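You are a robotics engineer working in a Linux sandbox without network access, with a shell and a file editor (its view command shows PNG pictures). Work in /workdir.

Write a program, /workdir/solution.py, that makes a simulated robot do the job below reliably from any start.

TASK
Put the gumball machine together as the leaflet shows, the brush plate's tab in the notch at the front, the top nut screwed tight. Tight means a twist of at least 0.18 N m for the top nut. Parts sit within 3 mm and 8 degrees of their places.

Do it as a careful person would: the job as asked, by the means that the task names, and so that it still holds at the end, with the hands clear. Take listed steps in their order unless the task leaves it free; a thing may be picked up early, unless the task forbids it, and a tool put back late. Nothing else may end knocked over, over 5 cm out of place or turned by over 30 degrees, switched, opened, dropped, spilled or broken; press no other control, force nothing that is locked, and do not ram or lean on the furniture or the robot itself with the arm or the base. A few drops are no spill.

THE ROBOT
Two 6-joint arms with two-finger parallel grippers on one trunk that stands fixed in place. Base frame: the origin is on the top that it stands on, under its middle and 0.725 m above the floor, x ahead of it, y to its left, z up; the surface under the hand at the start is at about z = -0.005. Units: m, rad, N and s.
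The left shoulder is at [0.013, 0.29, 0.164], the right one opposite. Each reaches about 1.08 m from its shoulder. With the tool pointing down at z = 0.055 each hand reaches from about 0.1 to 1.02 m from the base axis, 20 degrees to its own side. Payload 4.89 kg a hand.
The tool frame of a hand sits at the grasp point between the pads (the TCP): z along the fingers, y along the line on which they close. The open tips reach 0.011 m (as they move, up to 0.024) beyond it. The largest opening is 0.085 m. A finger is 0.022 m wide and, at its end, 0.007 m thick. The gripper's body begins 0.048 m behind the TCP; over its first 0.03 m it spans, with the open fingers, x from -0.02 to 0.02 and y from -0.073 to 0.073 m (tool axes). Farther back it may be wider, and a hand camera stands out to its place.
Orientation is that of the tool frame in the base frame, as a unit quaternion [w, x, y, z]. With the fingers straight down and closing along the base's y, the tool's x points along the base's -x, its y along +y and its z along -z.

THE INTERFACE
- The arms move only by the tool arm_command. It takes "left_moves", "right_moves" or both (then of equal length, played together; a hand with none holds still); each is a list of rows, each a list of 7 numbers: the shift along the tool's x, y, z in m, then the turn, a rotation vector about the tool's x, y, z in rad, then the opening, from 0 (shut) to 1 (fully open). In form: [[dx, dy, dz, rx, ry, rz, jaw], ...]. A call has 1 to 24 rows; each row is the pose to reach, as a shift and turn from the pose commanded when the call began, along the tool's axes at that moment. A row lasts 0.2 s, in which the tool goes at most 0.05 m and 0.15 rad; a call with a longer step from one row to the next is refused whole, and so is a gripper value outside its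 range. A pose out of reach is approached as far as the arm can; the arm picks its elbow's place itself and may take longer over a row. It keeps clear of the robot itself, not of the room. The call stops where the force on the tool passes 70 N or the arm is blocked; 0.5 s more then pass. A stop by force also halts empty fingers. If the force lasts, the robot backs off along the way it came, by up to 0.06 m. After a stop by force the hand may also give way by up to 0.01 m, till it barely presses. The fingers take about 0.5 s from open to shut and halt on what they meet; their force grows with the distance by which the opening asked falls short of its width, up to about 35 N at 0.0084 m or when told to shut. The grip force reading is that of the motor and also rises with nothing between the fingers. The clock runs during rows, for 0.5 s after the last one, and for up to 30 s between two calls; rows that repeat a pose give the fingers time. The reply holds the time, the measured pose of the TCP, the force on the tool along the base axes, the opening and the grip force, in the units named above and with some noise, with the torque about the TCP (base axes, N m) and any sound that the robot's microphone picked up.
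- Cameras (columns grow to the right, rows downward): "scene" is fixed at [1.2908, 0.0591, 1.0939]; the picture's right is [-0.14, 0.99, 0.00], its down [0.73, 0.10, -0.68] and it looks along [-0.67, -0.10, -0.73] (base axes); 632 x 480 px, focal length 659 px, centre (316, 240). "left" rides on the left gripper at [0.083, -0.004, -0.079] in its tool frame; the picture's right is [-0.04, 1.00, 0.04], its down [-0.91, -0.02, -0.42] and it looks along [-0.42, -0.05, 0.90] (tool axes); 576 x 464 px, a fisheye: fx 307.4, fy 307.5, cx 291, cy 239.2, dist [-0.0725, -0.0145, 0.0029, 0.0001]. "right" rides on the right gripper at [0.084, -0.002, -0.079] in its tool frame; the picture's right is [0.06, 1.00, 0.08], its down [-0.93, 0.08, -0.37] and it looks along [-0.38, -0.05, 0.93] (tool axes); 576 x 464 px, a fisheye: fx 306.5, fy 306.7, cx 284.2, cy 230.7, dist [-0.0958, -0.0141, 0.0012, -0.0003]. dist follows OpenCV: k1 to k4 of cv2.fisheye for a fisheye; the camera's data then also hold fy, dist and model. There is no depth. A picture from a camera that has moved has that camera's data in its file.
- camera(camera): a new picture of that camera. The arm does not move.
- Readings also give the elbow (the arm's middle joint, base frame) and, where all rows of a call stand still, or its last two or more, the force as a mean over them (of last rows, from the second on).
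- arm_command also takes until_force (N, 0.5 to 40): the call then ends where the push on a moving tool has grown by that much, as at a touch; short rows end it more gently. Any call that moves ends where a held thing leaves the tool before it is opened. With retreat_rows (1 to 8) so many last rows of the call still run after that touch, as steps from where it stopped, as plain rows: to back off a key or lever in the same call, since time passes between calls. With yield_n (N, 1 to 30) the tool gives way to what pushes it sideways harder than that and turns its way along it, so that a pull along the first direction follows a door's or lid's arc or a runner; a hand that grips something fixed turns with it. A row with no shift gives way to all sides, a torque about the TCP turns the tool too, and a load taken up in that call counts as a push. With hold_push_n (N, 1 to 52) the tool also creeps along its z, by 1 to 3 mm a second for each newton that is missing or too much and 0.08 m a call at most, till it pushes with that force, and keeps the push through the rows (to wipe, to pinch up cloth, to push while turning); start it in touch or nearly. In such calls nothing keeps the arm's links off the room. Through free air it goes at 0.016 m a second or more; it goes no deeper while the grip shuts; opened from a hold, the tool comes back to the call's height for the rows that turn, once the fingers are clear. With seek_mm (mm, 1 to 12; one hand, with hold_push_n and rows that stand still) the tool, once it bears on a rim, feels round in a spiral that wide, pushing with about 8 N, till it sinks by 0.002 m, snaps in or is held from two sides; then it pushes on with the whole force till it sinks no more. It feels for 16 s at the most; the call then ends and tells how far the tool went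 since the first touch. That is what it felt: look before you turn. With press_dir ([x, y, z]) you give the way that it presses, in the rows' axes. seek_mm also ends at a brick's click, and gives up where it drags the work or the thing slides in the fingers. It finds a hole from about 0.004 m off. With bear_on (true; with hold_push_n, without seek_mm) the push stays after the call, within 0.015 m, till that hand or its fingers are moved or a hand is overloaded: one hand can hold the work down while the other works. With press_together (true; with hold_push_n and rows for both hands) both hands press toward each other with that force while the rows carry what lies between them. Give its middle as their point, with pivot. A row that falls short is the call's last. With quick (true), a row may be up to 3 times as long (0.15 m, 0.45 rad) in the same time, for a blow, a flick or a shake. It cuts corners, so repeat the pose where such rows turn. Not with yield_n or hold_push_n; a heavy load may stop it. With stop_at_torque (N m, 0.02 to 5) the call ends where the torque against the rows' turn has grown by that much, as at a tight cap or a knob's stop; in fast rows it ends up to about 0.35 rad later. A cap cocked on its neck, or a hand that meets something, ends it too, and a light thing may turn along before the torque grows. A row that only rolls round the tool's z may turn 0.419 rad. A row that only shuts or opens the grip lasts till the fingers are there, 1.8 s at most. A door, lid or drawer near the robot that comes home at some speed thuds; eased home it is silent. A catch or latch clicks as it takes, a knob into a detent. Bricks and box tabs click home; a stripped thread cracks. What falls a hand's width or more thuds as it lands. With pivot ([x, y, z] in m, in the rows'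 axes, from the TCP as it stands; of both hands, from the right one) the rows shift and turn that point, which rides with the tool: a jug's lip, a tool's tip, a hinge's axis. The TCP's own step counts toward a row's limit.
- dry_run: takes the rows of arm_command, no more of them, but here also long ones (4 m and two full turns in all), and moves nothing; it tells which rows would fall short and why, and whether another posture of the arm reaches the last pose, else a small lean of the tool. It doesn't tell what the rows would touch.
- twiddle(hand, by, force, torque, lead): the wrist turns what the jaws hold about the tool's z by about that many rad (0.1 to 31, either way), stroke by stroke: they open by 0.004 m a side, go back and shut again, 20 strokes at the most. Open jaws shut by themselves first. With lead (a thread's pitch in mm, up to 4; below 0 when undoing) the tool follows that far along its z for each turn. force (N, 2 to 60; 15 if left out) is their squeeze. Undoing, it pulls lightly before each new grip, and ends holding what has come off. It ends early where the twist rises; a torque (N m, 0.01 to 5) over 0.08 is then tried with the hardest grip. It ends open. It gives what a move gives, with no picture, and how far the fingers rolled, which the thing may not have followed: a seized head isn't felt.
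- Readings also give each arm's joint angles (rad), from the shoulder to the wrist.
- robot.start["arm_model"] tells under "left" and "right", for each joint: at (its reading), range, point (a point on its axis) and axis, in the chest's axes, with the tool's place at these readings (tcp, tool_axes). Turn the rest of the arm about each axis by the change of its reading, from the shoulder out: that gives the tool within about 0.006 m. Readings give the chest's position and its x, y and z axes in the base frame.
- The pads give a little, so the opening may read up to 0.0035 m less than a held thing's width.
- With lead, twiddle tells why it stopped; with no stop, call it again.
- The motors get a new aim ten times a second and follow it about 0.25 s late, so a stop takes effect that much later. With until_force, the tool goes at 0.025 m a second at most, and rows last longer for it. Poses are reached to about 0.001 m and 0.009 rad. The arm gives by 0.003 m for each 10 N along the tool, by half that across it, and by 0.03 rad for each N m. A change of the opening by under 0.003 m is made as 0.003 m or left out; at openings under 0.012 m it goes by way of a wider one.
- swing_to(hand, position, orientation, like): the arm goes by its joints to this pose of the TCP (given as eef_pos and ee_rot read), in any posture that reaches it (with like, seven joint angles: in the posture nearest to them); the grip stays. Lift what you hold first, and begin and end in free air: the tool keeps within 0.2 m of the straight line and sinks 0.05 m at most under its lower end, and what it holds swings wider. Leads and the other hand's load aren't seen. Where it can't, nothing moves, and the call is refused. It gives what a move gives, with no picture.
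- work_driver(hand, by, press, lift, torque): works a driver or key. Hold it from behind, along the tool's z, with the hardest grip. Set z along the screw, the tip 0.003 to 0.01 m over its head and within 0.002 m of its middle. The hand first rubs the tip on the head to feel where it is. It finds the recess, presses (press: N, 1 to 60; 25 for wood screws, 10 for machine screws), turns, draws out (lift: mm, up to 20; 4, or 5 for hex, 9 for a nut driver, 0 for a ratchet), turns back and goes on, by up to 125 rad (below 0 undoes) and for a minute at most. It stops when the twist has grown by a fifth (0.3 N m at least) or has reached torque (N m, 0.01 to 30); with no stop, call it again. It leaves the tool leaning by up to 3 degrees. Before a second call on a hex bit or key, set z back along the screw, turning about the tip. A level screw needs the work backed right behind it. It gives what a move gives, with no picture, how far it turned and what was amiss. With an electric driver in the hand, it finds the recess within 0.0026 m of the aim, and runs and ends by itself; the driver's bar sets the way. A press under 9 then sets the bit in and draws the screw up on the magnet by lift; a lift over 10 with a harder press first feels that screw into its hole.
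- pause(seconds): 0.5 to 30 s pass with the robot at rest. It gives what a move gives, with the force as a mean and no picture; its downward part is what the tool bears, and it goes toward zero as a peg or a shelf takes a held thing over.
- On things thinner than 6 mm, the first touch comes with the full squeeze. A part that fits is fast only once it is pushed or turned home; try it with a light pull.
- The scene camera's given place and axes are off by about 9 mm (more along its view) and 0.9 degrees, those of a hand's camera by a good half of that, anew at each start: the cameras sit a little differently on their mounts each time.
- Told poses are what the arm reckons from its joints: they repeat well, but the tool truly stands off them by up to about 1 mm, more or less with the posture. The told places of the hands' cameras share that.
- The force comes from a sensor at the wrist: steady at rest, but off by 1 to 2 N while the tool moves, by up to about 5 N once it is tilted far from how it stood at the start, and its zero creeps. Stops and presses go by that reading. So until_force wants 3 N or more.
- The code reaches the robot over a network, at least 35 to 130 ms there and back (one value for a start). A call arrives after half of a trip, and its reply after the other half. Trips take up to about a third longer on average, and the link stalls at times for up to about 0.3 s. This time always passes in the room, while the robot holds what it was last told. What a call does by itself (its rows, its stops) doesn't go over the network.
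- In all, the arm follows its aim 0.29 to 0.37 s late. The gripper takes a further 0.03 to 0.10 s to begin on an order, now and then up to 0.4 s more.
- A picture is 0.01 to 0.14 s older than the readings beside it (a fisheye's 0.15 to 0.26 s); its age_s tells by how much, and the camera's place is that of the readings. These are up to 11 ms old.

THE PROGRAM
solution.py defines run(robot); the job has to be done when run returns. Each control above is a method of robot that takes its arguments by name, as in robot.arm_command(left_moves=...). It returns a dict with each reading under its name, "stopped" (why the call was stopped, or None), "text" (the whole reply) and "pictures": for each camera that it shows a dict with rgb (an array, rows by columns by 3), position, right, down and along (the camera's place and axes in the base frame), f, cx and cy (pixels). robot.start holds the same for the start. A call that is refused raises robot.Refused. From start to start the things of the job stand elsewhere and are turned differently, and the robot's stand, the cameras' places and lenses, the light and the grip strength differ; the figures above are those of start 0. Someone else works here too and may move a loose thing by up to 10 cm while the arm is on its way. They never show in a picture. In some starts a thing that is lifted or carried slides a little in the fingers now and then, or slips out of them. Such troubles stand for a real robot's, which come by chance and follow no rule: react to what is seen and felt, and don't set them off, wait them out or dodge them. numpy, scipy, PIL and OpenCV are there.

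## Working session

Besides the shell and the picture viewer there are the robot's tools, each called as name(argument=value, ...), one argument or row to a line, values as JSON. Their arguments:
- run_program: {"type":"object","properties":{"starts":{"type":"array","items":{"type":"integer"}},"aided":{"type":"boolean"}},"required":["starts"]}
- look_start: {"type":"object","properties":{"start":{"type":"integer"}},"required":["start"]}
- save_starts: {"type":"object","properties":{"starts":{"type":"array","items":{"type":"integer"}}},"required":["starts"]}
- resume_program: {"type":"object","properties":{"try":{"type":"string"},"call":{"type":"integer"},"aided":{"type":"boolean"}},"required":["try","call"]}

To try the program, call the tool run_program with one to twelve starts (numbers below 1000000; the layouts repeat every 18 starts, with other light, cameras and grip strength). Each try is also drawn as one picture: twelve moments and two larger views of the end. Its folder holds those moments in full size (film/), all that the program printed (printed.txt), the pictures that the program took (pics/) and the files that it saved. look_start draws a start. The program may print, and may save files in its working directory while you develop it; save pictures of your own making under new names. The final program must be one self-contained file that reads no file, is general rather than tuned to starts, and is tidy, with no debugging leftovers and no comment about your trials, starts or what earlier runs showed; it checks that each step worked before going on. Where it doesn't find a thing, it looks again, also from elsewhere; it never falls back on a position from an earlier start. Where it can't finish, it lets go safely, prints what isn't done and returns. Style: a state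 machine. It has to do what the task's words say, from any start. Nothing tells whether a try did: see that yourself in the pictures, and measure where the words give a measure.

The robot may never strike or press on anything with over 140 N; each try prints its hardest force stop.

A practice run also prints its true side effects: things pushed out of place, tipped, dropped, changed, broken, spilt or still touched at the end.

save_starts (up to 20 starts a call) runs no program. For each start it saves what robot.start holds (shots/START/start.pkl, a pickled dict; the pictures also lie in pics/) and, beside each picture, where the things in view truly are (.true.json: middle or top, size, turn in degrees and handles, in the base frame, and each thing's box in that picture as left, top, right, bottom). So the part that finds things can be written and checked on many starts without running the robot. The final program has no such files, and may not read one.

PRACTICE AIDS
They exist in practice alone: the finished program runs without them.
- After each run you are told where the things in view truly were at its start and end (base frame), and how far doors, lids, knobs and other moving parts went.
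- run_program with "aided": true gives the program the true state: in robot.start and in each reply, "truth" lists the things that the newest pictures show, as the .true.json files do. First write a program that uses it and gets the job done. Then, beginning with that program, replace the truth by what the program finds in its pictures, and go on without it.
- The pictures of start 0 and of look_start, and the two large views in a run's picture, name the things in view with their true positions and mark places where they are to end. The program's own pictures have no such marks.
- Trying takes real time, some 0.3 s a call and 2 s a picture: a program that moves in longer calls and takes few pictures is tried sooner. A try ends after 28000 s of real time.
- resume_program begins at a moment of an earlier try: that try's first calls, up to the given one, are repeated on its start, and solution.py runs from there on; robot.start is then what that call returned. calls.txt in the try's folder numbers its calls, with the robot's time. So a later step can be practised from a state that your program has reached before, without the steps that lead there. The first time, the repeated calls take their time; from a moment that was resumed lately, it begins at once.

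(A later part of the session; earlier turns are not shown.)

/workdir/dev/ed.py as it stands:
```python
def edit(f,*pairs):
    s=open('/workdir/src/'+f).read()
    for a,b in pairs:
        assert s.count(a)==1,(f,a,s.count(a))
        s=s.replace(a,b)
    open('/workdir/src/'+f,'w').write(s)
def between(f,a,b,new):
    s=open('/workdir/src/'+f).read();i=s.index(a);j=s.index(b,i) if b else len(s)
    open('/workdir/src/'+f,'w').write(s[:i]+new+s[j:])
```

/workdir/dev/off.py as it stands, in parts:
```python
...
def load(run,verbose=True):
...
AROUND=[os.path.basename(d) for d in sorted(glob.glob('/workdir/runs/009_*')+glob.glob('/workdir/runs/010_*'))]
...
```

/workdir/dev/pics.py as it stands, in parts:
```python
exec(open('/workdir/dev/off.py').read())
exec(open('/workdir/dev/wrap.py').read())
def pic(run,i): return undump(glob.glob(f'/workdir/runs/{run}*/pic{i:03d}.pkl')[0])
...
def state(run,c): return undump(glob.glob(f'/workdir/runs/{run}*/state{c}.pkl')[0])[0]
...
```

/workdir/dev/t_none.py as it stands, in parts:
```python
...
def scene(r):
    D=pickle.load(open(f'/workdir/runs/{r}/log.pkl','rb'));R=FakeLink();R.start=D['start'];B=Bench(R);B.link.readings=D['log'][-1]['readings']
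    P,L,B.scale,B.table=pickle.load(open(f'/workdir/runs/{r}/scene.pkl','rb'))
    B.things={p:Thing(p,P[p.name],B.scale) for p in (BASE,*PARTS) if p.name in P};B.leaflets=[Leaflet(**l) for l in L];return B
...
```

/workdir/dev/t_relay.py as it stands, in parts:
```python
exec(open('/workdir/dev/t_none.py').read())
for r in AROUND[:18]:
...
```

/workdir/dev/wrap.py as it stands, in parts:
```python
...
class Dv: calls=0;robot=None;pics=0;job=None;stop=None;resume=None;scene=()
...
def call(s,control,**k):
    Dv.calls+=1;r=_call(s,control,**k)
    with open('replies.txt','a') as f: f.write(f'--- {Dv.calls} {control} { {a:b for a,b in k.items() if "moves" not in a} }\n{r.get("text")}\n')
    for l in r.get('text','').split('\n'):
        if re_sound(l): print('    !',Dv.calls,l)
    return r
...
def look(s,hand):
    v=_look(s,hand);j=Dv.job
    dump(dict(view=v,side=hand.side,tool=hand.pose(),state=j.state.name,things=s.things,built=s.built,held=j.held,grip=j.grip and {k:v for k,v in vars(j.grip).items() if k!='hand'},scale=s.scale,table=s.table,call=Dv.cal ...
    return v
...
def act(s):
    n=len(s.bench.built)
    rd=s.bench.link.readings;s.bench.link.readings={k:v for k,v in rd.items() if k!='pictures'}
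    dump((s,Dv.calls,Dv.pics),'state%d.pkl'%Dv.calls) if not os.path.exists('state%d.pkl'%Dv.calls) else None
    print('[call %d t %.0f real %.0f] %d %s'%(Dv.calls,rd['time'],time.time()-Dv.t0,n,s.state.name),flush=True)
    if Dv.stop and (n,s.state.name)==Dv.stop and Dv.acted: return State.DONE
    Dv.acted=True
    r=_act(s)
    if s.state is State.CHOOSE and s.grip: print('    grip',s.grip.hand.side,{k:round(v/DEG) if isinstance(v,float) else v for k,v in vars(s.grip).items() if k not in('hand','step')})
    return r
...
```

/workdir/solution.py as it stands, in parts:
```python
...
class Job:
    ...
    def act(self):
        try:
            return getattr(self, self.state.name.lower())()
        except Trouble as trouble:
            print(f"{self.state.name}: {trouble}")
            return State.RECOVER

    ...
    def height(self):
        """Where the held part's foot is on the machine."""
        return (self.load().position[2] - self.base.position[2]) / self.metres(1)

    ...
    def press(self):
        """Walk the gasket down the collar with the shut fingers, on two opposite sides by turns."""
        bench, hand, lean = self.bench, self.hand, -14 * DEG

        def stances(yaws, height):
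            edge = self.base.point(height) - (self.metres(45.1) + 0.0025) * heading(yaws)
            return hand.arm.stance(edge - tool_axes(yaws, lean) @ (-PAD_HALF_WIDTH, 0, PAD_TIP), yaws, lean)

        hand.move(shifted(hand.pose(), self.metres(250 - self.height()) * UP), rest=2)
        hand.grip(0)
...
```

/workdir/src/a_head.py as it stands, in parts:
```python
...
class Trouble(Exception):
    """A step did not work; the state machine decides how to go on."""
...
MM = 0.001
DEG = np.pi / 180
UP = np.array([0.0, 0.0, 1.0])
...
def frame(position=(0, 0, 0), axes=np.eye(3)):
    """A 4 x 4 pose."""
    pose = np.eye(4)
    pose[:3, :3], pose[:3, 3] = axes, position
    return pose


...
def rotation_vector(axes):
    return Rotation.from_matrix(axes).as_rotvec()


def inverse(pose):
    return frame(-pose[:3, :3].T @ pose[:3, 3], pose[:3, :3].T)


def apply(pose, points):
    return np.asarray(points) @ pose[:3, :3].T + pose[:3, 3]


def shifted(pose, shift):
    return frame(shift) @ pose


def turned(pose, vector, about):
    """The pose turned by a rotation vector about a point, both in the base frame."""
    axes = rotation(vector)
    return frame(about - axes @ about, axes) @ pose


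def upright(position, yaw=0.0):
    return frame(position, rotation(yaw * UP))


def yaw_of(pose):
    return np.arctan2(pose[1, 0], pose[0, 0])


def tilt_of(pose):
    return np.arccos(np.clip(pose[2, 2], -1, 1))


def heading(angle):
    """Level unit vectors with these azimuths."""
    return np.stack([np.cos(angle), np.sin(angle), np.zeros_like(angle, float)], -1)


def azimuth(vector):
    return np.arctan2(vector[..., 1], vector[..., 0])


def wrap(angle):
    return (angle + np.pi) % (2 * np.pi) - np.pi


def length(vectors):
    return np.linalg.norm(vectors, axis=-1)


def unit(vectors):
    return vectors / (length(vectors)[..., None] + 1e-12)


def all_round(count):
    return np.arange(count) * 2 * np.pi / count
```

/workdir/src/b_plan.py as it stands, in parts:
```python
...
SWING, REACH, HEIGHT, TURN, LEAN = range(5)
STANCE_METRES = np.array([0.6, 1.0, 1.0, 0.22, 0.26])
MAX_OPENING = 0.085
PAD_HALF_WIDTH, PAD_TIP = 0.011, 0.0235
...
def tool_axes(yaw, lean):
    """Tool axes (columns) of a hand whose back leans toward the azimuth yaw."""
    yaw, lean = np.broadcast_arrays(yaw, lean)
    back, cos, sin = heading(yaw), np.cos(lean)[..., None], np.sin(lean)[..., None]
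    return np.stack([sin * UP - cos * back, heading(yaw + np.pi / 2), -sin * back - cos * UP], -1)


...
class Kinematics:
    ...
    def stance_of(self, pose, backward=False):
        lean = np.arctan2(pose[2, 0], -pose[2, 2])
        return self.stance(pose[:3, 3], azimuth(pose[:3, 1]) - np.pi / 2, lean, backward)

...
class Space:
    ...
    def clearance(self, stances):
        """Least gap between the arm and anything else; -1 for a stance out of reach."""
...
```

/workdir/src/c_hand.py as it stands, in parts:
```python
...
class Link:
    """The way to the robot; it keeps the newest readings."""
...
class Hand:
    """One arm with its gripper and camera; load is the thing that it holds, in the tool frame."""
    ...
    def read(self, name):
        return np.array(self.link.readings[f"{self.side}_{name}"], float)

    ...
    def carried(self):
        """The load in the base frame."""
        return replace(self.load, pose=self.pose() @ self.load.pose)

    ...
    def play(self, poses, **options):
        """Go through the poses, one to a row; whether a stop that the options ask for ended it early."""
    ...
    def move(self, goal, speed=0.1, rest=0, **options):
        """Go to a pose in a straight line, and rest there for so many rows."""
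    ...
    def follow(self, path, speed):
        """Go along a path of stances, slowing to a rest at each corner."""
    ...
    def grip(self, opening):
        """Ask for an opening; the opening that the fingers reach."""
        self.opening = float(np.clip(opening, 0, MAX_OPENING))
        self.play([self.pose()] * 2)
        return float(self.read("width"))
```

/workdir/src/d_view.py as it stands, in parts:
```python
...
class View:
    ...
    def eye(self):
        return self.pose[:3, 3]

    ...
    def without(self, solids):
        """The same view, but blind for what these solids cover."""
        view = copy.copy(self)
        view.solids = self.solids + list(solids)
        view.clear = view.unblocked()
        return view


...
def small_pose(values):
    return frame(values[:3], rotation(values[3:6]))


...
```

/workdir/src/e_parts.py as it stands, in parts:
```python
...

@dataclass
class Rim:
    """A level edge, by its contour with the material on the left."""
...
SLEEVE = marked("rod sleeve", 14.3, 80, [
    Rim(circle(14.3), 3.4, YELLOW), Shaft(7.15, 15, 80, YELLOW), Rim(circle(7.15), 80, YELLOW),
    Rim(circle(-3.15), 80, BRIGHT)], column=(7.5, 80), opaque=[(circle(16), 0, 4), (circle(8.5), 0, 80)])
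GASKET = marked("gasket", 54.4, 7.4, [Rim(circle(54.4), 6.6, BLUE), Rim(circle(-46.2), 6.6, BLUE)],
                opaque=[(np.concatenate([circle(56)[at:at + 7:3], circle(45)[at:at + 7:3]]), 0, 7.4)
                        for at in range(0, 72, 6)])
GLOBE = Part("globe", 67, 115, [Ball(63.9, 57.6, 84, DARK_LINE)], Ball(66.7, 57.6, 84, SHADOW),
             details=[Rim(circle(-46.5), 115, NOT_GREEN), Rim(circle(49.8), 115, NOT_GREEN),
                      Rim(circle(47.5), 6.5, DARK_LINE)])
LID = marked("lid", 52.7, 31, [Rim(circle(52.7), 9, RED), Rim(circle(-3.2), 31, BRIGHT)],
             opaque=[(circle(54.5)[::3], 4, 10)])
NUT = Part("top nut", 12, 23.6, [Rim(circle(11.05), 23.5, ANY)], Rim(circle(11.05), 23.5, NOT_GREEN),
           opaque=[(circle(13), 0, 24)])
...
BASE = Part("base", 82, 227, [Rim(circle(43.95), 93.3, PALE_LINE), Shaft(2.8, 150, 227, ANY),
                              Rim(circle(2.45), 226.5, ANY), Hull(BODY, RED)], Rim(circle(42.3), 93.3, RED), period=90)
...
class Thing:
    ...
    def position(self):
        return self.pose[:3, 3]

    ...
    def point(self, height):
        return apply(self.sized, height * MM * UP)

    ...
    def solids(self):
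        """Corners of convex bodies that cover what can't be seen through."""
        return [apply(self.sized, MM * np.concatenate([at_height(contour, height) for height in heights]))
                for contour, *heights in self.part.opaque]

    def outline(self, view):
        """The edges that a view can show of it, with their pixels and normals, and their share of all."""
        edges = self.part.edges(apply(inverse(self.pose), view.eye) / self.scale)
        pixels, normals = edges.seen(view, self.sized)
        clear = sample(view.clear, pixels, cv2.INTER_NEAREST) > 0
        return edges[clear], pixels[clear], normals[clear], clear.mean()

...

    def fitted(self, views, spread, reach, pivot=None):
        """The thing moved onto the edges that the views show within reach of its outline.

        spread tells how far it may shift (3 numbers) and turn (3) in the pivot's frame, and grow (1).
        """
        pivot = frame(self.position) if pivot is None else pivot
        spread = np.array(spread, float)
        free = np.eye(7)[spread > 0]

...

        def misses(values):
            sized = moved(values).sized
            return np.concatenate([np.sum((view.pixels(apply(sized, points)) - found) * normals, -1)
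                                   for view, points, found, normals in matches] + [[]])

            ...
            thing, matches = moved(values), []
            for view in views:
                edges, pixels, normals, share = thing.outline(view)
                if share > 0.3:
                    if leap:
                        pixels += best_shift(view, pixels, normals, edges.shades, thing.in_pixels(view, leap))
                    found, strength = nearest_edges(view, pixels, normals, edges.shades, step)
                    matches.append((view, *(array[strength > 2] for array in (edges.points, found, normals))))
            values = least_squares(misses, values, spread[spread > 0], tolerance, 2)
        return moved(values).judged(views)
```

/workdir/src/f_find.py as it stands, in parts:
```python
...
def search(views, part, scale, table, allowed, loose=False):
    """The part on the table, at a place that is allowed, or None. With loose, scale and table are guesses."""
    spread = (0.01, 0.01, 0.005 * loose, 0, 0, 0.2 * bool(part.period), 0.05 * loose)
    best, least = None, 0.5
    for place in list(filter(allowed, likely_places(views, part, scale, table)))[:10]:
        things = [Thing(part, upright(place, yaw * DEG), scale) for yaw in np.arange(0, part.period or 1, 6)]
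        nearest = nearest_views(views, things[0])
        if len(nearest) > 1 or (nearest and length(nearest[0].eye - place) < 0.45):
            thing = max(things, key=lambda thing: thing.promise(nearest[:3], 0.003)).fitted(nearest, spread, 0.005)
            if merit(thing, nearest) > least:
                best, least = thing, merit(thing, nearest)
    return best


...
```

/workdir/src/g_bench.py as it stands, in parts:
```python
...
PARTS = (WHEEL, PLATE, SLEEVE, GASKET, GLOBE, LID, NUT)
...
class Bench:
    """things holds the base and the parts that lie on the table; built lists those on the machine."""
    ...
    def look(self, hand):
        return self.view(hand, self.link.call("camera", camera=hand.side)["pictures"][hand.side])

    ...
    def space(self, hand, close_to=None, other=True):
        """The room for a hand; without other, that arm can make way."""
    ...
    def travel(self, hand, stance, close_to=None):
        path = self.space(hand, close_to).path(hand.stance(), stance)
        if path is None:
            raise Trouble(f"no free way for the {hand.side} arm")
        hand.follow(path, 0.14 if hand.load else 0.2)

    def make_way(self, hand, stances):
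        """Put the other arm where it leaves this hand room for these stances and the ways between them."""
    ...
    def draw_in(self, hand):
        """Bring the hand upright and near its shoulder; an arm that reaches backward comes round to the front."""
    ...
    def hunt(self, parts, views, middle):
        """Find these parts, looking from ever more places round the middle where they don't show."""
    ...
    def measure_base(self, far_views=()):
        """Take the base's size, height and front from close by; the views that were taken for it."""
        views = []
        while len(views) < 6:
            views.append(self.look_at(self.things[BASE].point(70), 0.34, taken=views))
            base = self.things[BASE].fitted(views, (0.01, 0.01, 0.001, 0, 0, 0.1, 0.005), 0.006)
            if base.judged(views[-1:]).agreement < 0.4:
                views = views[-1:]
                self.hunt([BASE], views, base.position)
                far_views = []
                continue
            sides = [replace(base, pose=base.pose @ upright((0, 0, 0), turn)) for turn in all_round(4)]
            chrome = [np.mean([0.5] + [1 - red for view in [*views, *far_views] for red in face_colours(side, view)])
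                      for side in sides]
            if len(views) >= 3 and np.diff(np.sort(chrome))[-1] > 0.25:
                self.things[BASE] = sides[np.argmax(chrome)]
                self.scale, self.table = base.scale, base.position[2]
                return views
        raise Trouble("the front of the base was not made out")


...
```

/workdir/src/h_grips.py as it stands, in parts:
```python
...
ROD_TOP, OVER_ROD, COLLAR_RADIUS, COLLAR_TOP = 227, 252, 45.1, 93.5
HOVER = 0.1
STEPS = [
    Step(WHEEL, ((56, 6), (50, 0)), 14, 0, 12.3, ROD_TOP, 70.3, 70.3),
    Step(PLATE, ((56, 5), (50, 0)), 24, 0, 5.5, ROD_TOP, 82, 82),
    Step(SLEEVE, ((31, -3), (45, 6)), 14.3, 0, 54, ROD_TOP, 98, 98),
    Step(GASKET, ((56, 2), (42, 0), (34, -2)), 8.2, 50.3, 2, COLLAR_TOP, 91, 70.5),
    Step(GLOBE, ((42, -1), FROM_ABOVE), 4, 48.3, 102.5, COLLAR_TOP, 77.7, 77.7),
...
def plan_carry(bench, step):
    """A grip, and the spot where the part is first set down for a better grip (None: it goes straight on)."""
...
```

```bash
cd /workdir && python - <<'E'
exec(open('dev/ed.py').read())
between('e_parts.py','    def fitted(self','        def misses(values):','''    def fitted(self, views, freedom, reach, pivot=None):
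        """The thing moved onto the edges that the views show within reach of its outline.

        Each row of freedom is a way in which it may move, and about how far: a shift (3 numbers),
        a turn about the pivot (3) and a growth (1).
        """
        pivot = frame(self.position if pivot is None else pivot)
        freedom = freedom[length(freedom) > 0]
        free = unit(freedom)

        def moved(values):
            change = values @ free
            return replace(self, pose=pivot @ small_pose(change) @ inverse(pivot) @ self.pose,
                           scale=self.scale + change[6])

''')
edit('e_parts.py',("spread[spread > 0], tolerance","length(freedom), tolerance"),
('''@dataclass
class Thing:''','''def may_move(shifts=(), turns=(), growth=0.0):
    """The freedom of a fit, from vectors along which the thing may shift and about which it may turn."""
    return np.array([(*shift, 0, 0, 0, 0) for shift in shifts] + [(0, 0, 0, *turn, 0) for turn in turns]
                    + [(0, 0, 0, 0, 0, 0, growth)])


def on_the_level(part, rise=0.0, growth=0.0):
    """The freedom of a part that stands on something level."""
    return may_move(np.diag([0.01, 0.01, rise]), [0.2 * bool(part.period) * UP], growth)


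@dataclass
class Thing:'''))
edit('f_find.py',("    spread = (0.01, 0.01, 0.005 * loose, 0, 0, 0.2 * bool(part.period), 0.05 * loose)\n","    freedom = on_the_level(part, 0.005 * loose, 0.05 * loose)\n"),("fitted(nearest, spread, 0.005)","fitted(nearest, freedom, 0.005)"))
edit('g_bench.py',("(0.01, 0.01, 0.001, 0, 0, 0.1, 0.005)","on_the_level(BASE, 0.001, 0.005)"))
E
cat > src/i_job.py <<'E'


# ---------------------------------------------------------------------------------------------
# The job
# ---------------------------------------------------------------------------------------------

class State(Enum):
    SURVEY = auto()     # find the base, the parts and the leaflets
    CHOOSE = auto()     # choose a hand and a grip for the next part
    APPROACH = auto()   # go over the part and look at it again
    GRASP = auto()
    SET_DOWN = auto()   # put it on the table, to take it anew
    CARRY = auto()      # bring it over the rod
    AIM = auto()        # look at the machine and at the part in the hand
    LOWER = auto()      # feel the way down to its seat
    RELEASE = auto()
    PRESS = auto()      # push the gasket home
    SCREW = auto()      # start the nut on its thread
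    TIGHTEN = auto()
    INSPECT = auto()    # see that the part sits in its place
    RECOVER = auto()    # get the hand free after a step that failed
    SEEK = auto()       # find a part that was lost
    FINISH = auto()
    DONE = auto()


TOUCH = 4               # N; a touch that the force sensor tells from its noise
MOST_SETBACKS = 7       # for each part
TAPS = np.concatenate([0.0007 * ring * heading(all_round(6 * ring)) for ring in (1, 2, 3)])
THREAD_PITCH = 1.0      # mm


class Job:
    """Each state is the method of that name; it returns the next state, or raises Trouble."""

    def __init__(self, robot):
        self.bench = Bench(robot)
        self.state, self.setbacks = State.SURVEY, 0
        self.grip = None
        self.source = self.spot = None      # where the part was taken from; where it is to be set down
        self.fit_error = np.eye(4)          # of a free fit to the part in the hand

    def run(self):
        while self.state is not State.DONE:
            self.state = self.act()

    def act(self):
        try:
            return getattr(self, self.state.name.lower())()
        except Trouble as trouble:
            print(f"{self.state.name}: {trouble}")
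            self.setbacks += 1
            if self.setbacks > MOST_SETBACKS + 2 or self.state is State.SURVEY:
                return State.FINISH
            return State.RECOVER

    @property
    def step(self):
        return STEPS[len(self.bench.built)]

    @property
    def part(self):
        return self.step.part

    @property
    def hand(self):
        return self.grip.hand

    @property
    def base(self):
        return self.bench.things[BASE]

    def metres(self, size):
        return size * self.bench.scale * MM

    def height(self):
        """Where the held part's foot is on the machine."""
        return (self.hand.carried().position[2] - self.base.position[2]) / self.metres(1)

    def over_part(self, height):
        foot = self.bench.things[self.part].position + height * UP
        return self.grip.stance(foot, self.grip.pick_yaw, self.bench.scale)

    def holding_at(self, height):
        """The tool's pose that holds the part upright over its goal, with its foot at this height."""
        goal, held = self.base.pose if self.spot is None else self.spot, self.hand.load.pose
        tool = frame(axes=tool_axes(self.grip.place_yaw, self.grip.lean))
        tool = turned(tool, tilt_of(tool @ held) * unit(np.cross((tool @ held)[:3, 2], UP)), np.zeros(3))
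        if self.part.period:
            likenesses = 360 / self.part.period
            tool = turned(tool, wrap(likenesses * (yaw_of(goal) - yaw_of(tool @ held))) / likenesses * UP, np.zeros(3))
        return shifted(tool, goal[:3, 3] + self.metres(height) * UP - (tool @ held)[:3, 3])

    def rise(self):
        """Go straight up: off the table, or off the machine till all is over its rod."""
        hand = self.hand
        lowest = hand.carried().position if hand.load else apply(hand.pose(), (-PAD_HALF_WIDTH, 0, PAD_TIP))
        at_machine = length((lowest - self.base.position)[:2]) < 0.08
        way = self.bench.table + (self.metres(OVER_ROD) if at_machine else HOVER) - lowest[2]
        if way > 0:
            hand.move(shifted(hand.pose(), way * UP), rest=1)

    # The part in the hand

    def free_fit(self, thing, view, pinch):
        """The held part, fitted with all the freedom that it has between the pads."""
        axes = self.hand.pose()[:3, :3].T
        turns = [0.1 * axes[1], 0.02 * np.cross(axes[1], UP), 0.1 * bool(self.part.period) * UP]
        for reach in (0.006, 0):
            thing = thing.fitted([view], may_move(0.005 * axes, turns), reach, pinch)
        return thing

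    def pinch(self):
        """The point at which the pads hold the part."""
        aside = self.grip.side * self.metres(self.step.aside) * self.hand.pose()[:3, 1]
        return self.hand.carried().point(self.step.low + 5) + aside

    def check_hold(self):
        """See whether the part has slid in the fingers; the view that was taken for it."""
        hand, view, pinch = self.hand, self.bench.look(self.hand), self.pinch()
        was, (_, across, along) = hand.carried(), hand.pose()[:3, :3].T
        guesses = [replace(was, pose=shifted(turned(was.pose, sag * DEG * across, pinch), slide * along))
                   for slide in (0, 0.007) for sag in (0, -8, 8)]
        free = max((self.free_fit(guess, view, pinch) for guess in guesses), key=lambda thing: thing.agreement)
        # One view tells the depth poorly, and the tilt of a flat part too: these change only on clear evidence.
        turns = [0.05 * bool(self.part.period) * UP]
        if self.part in (SLEEVE, GLOBE):
            turns = [0.05 * across, 0.02 * np.cross(across, UP)]
        freedom = may_move([0.001 * across, 0.005 * along], turns)
        thing = was.fitted([view], freedom, 0.008, pinch)
        moved = replace(free, pose=free.pose @ self.fit_error)
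        change = inverse(thing.pose) @ moved.pose
        if free.agreement > thing.agreement + 0.08 and (tilt_of(change) > 2.5 * DEG or length(change[:3, 3]) > 0.002):
            thing = moved.fitted([view], freedom, 0.002, pinch)
        if max(thing.agreement, free.agreement) < 0.3 or tilt_of(thing.pose) > 20 * DEG:
            raise Trouble(f"the {self.part.name} sits badly in the fingers")
        hand.load = replace(thing, pose=inverse(hand.pose()) @ thing.pose)
        return view

    # From the table to the machine

    def survey(self):
        self.bench.survey()
        return State.CHOOSE

    def choose(self):
        self.grip, self.spot = plan_carry(self.bench, self.step)
        return State.APPROACH

    def approach(self):
        bench, hand, part = self.bench, self.hand, self.part
        goal = self.base.point(OVER_ROD) if self.spot is None else self.spot[:3, 3]
        bench.make_way(hand, [self.over_part(HOVER), self.over_part(0),
                              self.grip.stance(goal, self.grip.place_yaw, bench.scale)])
        hand.opening = MAX_OPENING
        for height in (HOVER, 0.035):
            bench.travel(hand, self.over_part(height), close_to=part)
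            view, was = bench.look(hand), bench.things[part]
            thing = was.fitted([view], on_the_level(part), 0.007)
            if thing.agreement < 0.45 or length(thing.position - was.position) > 0.008:
                print(f"the {part.name} is not where it was")
                bench.hunt([part], [view], was.position)
                return State.CHOOSE
            bench.things[part] = thing
        return State.GRASP

    def grasp(self):
        bench, hand, part, width = self.bench, self.hand, self.part, self.metres(self.step.width)
        hand.grip(width + 0.016)
        goal = hand.arm.pose(self.over_part(0))
        hand.move(shifted(goal, 0.025 * UP))
        if hand.feel(goal[:3, 3] - hand.pose()[:3, 3], TOUCH):
            if hand.pose()[2, 3] > goal[2, 3] + 0.003:
                raise Trouble(f"the fingers met something above the {part.name}")
            hand.move(shifted(hand.pose(), 0.002 * UP))
        if not -0.0035 < hand.grip(0) - width < 0.003 or hand.read("width") < 0.0015:
            raise Trouble(f"the fingers did not close on the {part.name}")
        view = bench.look(hand)
        thing = bench.things.pop(part).fitted([view], on_the_level(part), 0.005)
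        self.source, hand.load = thing.pose, replace(thing, pose=inverse(hand.pose()) @ thing.pose)
        self.fit_error = inverse(self.free_fit(thing, view, self.pinch()).pose) @ thing.pose
        hand.move(shifted(hand.pose(), 0.02 * UP), 0.04)
        hand.move(shifted(goal, HOVER * UP), rest=1)
        self.check_hold()
        return State.CARRY if self.spot is None else State.SET_DOWN

    def bring_to(self, height):
        stance = self.hand.arm.stance_of(self.holding_at(height))
        self.bench.make_way(self.hand, [stance])
        self.bench.travel(self.hand, stance)

    def let_go(self):
        self.hand.move(shifted(self.hand.pose(), 0.0005 * UP))
        self.hand.load = None
        self.hand.grip(self.hand.read("width") + 0.012)

    def set_down(self):
        self.bring_to(HOVER / self.metres(1))
        with contextlib.suppress(Trouble):
            self.check_hold()
        self.hand.move(self.holding_at(25), rest=1)
        if not self.hand.feel(-self.metres(33) * UP, TOUCH) or self.height() > 15:
            raise Trouble(f"the {self.part.name} did not come to stand on the table")
        thing = self.hand.carried()
        self.bench.things[self.part] = replace(
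            thing, pose=upright((*thing.position[:2], self.bench.table), yaw_of(thing.pose)))
        self.let_go()
        self.rise()
        return State.CHOOSE if self.setbacks <= MOST_SETBACKS else State.FINISH

    def carry(self):
        self.bring_to(OVER_ROD)
        return State.AIM

    # Onto the machine

    def seated(self, step):
        """A step's part as it is to sit on the machine."""
        return Thing(step.part, shifted(self.base.pose, self.metres(step.seat) * UP), self.bench.scale)

    def look_past(self, view, guide):
        """Two views of the guide past the held part, with the hand turned as it is for this view."""
        bench, hand, above = self.bench, self.hand, self.hand.pose()
        shifts = np.concatenate([reach * heading(all_round(18)) for reach in (0.03, 0.06, 0.09, 0.12)])
        stances = np.array([hand.arm.stance_of(shifted(above, shift)) for shift in shifts])
        room = bench.space(hand).clearance(np.linspace(hand.stance(), stances, 6))
        view = view.without(hand.carried().solids())
        sight = [replace(guide, pose=shifted(guide.pose, -shift)).outline(view)[3] for shift in shifts]
        sight = np.where(room.min(0) > min(0.004, room[0, 0] - 0.001), sight, 0)
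        worth = np.outer(sight, sight) * np.minimum(length(shifts - shifts[:, None]), 0.15)
        views = []
        for chosen in np.unravel_index(np.argmax(worth), worth.shape):
            hand.follow([hand.stance(), stances[chosen]], 0.12)
            views.append(bench.look(hand).without(hand.carried().solids()))
        return views

    def aim(self):
        guide = self.seated(STEPS[PARTS.index(LID)]) if LID in self.bench.built else self.base
        views = self.look_past(self.check_hold(), guide)
        seen = guide.fitted(views, on_the_level(guide.part, 0.001), 0.006)
        if seen.agreement < 0.4:
            raise Trouble("the machine is not where it was")
        self.base.pose = seen.pose @ inverse(guide.pose) @ self.base.pose
        self.base.pose[2, 3] = self.bench.table
        self.hand.move(self.holding_at(OVER_ROD), rest=1)
        self.check_hold()
        return State.LOWER

    def lower(self):
        hand, step = self.hand, self.step
        while self.height() > step.entry + 9:
            if hand.move(self.holding_at(max(self.height() - 100, step.entry + 6)), 0.025, until_force=6):
                raise Trouble(f"the {self.part.name} met something above its guide")
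        self.check_hold()
        line = self.holding_at(step.entry + 4)
        hand.move(line, rest=1)
        deepest, taps, tap = np.inf, [], np.zeros(3)
        while True:
            way = (line[:3, 3] + tap - hand.pose()[:3, 3]) * (1, 1, 0)
            touched = hand.feel(way - self.metres(min(self.height() - step.stop + 6, 45)) * UP, TOUCH)
            if self.height() < step.stop - 4.5:
                raise Trouble(f"the {self.part.name} met nothing at its seat")
            if touched and self.height() < step.stop + (2.5 if self.part is NUT else 4):
                return State.SCREW if self.part is NUT else State.RELEASE
            if touched:
                if self.height() < deepest - 2:
                    deepest, taps, line = self.height(), list(TAPS), shifted(hand.pose(), 0.002 * UP)
                if not taps:
                    raise Trouble(f"the {self.part.name} does not go down to its seat")
                tap = taps.pop(0)
                hand.move(shifted(line, tap), rest=1)

    def release(self):
        self.let_go()
        self.rise()
        return State.PRESS if self.part is GASKET else State.INSPECT

    def press(self):
        """Walk the gasket down the collar with the shut fingers, on two opposite sides by turns."""
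        bench, hand, lean, above, home = self.bench, self.hand, -14 * DEG, 107, self.step.seat + 10

        def stances(yaws, height):
            edge = self.base.point(height) - (self.metres(COLLAR_RADIUS) + 0.0025) * heading(yaws)
            return hand.arm.stance(edge - tool_axes(yaws, lean) @ (-PAD_HALF_WIDTH, 0, PAD_TIP), yaws, lean)

        hand.grip(0)
        halves = all_round(24)[:, None] + np.linspace(0, np.pi, 24)
        room = bench.space(hand, BASE).clearance([stances(halves, height) for height in (76, OVER_ROD)]).min((0, 2))
        apart = length((stances(halves, OVER_ROD)[:, [0, -1]] - hand.stance()) * STANCE_METRES)
        best, end = np.unravel_index(np.argmax(np.minimum(room, 0.03)[:, None] - 0.005 * apart), apart.shape)
        if room[best] < 0:
            raise Trouble("no room to press the gasket")
        yaws, tops = halves[best, ::-1 if end else 1], [above, 98]
        bench.travel(hand, stances(yaws[0], OVER_ROD))
        for force in range(14, 41, 3):
            start = hand.arm.pose(stances(yaws[0], above))
            hand.move(start, rest=1)
            hand.feel(self.metres(tops[-1] - 4 - force / 3 - above) * UP, force)
            tops.append(above + (hand.pose()[2, 3] - start[2, 3]) / self.metres(1))
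            hand.move(start)
            if max(tops[-3:]) < home:
                self.rise()
                return State.INSPECT
            hand.play([hand.arm.pose(stance) for stance in stances(yaws, above)])
            yaws = yaws[::-1]
        raise Trouble("the gasket does not go home")

    def screw(self):
        hand, axis, stroke = self.hand, self.hand.carried().position, 2.5
        for angle in (max(stroke - 2.9 - hand.stance()[TURN], 0.3), -stroke):
            hand.play([turned(hand.pose(), share * angle * UP, axis) for share in np.linspace(0.05, 1, 20)],
                      hold_push_n=4)
        before = self.height()
        hand.feel(0.006 * UP, 7)
        if self.height() > before + 1.5:
            raise Trouble("the top nut did not catch its thread")
        self.let_go()
        return State.TIGHTEN

    def tighten(self):
        hand, rolled, tight = self.hand, 0.0, 0
        for torque in (0.28, 0.28, 0.28, 0.28, 0.25, 0.22, 0.22):
            foot = max(self.step.stop - THREAD_PITCH * rolled / (2 * np.pi), self.step.seat)
            yaw = azimuth(hand.pose()[:3, 1]) - np.pi / 2
            hand.move(frame(self.base.point(foot + 7) + PAD_TIP * UP, tool_axes(yaw, 0)))
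            reply = self.bench.link.call("twiddle", hand=hand.side, by=15, torque=torque, lead=THREAD_PITCH)
            hand.opening = float(hand.read("width"))
            rolled += reply["fingers rolled"]
            tight = tight + 1 if "torque asked" in (reply["stopped"] or "") else 0
            if tight == 2:
                hand.move(shifted(hand.pose(), 0.04 * UP))
                return State.INSPECT
        raise Trouble("the top nut does not come tight")

    def inspect(self):
        self.hand.grip(MAX_OPENING)
        wanted = self.seated(self.step)
        views = [self.bench.look(self.hand)]
        seen = wanted.fitted(views, on_the_level(self.part), 0.003)
        self.bench.built.append(self.part)
        self.setbacks = 0
        return State.CHOOSE if len(self.bench.built) < len(STEPS) else State.FINISH

    # When a step has failed

    def recover(self):
        return State.FINISH

    def finish(self):
        for hand in self.bench.hands:
            with contextlib.suppress(Trouble):
                self.bench.draw_in(hand)
        missing = [part.name for part in PARTS if part not in self.bench.built]
        print("not fitted: " + ", ".join(missing) if missing else "the gumball machine is put together")
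        return State.DONE


def run(robot):
    Job(robot).run()
E
python - <<'E'
s=open('/workdir/dev/wrap.py').read()
s+='''
NM={'lid':'gumball machine lid','base':'gumball machine base'}
def vs_truth(t):
    T=[x for x in (getattr(Dv,'truth',None) or []) if x['name']==NM.get(t.part.name,t.part.name)]
    if not T: return ''
    c=apply(t.sized,np.array([{'brush plate':16.5,'base':6.3}.get(t.part.name,0),0,t.part.height/2])*MM)
    return 'true-est %s'%((np.array(T[0]['centre'])-c)*1e3).round(0)+(' yaw %.0f'%(wrap((360/t.part.period)*((T[0]['yaw']-90)*DEG-yaw_of(t.pose)))*t.part.period/360/DEG) if t.part.period else '')
_call2=Link.call
def call2(s,control,**k):
    r=_call2(s,control,**k)
    if control=='camera': Dv.truth=r.get('truth')
    if control=='twiddle': print('    twiddle',k['torque'],r['fingers rolled'],r['stopped'])
    return r
Link.call=call2
_fit=Thing.fitted
def fitted(s,*a,**k):
    r=_fit(s,*a,**k);who=sys._getframe(1).f_code.co_name
    if who in('approach','grasp','aim','inspect','sits'): print('    fit %s pic %d agree %.2f seen %.2f shift'%(s.part.name,Dv.pics-1,r.agreement,r.seen),((r.position-s.position)*1e3).round(1),'yaw %.1f'%(wrap(yaw_of(r.pose)-yaw_of(s.pose))/DEG),vs_truth(r))
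    if who=='free_fit': Dv.free=max(getattr(Dv,'free',0),r.agreement)
    return r
Thing.fitted=fitted
_ch=Job.check_hold
def check_hold(s):
    w=s.hand.load;Dv.free=0
    try: return _ch(s)
    finally:
        t=s.hand.load;p=s.step.low+5;d=(t.point(p)-w.point(p))*1e3;a=rotation_vector(t.pose[:3,:3]@w.pose[:3,:3].T)/DEG
        print('    %s pic %d agree %.2f free %.2f slide'%('SLID' if length(d)>1.5 or length(a)>2 else 'hold',Dv.pics-1,t.agreement,Dv.free),d.round(1),'turn',a.round(1),vs_truth(s.hand.carried()))
Job.check_hold=check_hold
_feel=Hand.feel
def feel(s,shift,force):
    f=s.read('force');r=_feel(s,shift,force);j=Dv.job
    if j.state.name!='GRASP' or r: print('    feel',r,'h %.1f'%(j.height() if s.load else (apply(s.pose(),(-PAD_HALF_WIDTH,0,PAD_TIP))[2]-j.bench.table)/j.metres(1)),'df',(s.read('force')-f).round(1))
    return r
Hand.feel=feel
'''
s=s.replace("{k:round(v/DEG) if isinstance(v,float) else v for k,v in vars(s.grip).items() if k not in('hand','step')})","s.grip.hold,s.grip.side,'yaws %.0f %.0f room %.0f'%(s.grip.pick_yaw/DEG,s.grip.place_yaw/DEG,s.grip.room*1e3),'' if s.spot is None else s.spot[:2,3])").replace("held=j.held","held=hand.load")
open('/workdir/dev/wrap.py','w').write(s)
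E
cat > /tmp/t.py <<'E'
exec(open('/workdir/dev/t_none.py').read())
for r in AROUND[:18]:
    B=scene(r);B.leaflets=[replace(l,width=l.width-.007,table=B.table) for l in B.leaflets];base=B.things[BASE]
    for s in STEPS[:4]: B.things.pop(s.part)
    out=[]
    for hand in B.hands:
      for lean in (-14*DEG,-22*DEG):
        def stances(yaws, height):
            edge = base.point(height) - (B.scale*MM*COLLAR_RADIUS + 0.0025) * heading(yaws)
            return hand.arm.stance(edge - tool_axes(yaws, lean) @ (-PAD_HALF_WIDTH, 0, PAD_TIP), yaws, lean)
        a=B.space(hand,BASE,other=False).clearance([stances(all_round(36),h) for h in (76,OVER_ROD)]).min(0)
        out.append(''.join('#' if x>.004 else '_' if x==-1 else ':' if x>-.004 else '.' for x in a))
    print('%2d'%(int(r.split('start')[1])%18),*out)
E
python /tmp/t.py
```

```text
 0 ############__###################### ############__###################### ####################__############## ###....:############__##############
 1 ############__###################### ############__###################### ###################___############## ###__##############___##############
 2 ###########___###################### ########_________################### ###################__############### ###################__###############
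 3 ############__###################### #########______##################### ###################__############### ###_###############__###############
 4 ###______________________########### ###_____________________############ ##################__################ ##################__################
 5 #############__##################### ###########____##################### ###################___############## ###################___##############
 6 ######________________############## #####_________________############## ##################___############### ##################___###############
 7 ..............__.................... .............___.................... #######################__########### #######################__###########
 8 ________##############____#####..___ _________#############____####...___ ___.#########_______________________ __..##########______________________
 9 ########_________################### #######___________################## ##################___############### :..:#:############___###############
10 #####__________________############# #####__________________############# ###################__############### ###################__###############
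11 ###_____________________############ ###_____________________############ ##################__################ ##################__################
12 __################__#######:..._____ ___##############____#######..______ ####################___________##::# ###################_____________:..#
13 ########_____________############### ########______________############## ###################__############### #:#################_____############
14 ############__###################### ########________#################### ###################__############### #_____############___###############
15 ___.:###############___########...__ ______##############___#######:..___ _:#############_____________________ ..#############_____________________
16 :######::....___......::###::....... #########:...___....:#####::::.....# #######################__########### ######################___###########
17 ##_______________________########### ##______________________############ #################___################ #################___################
```

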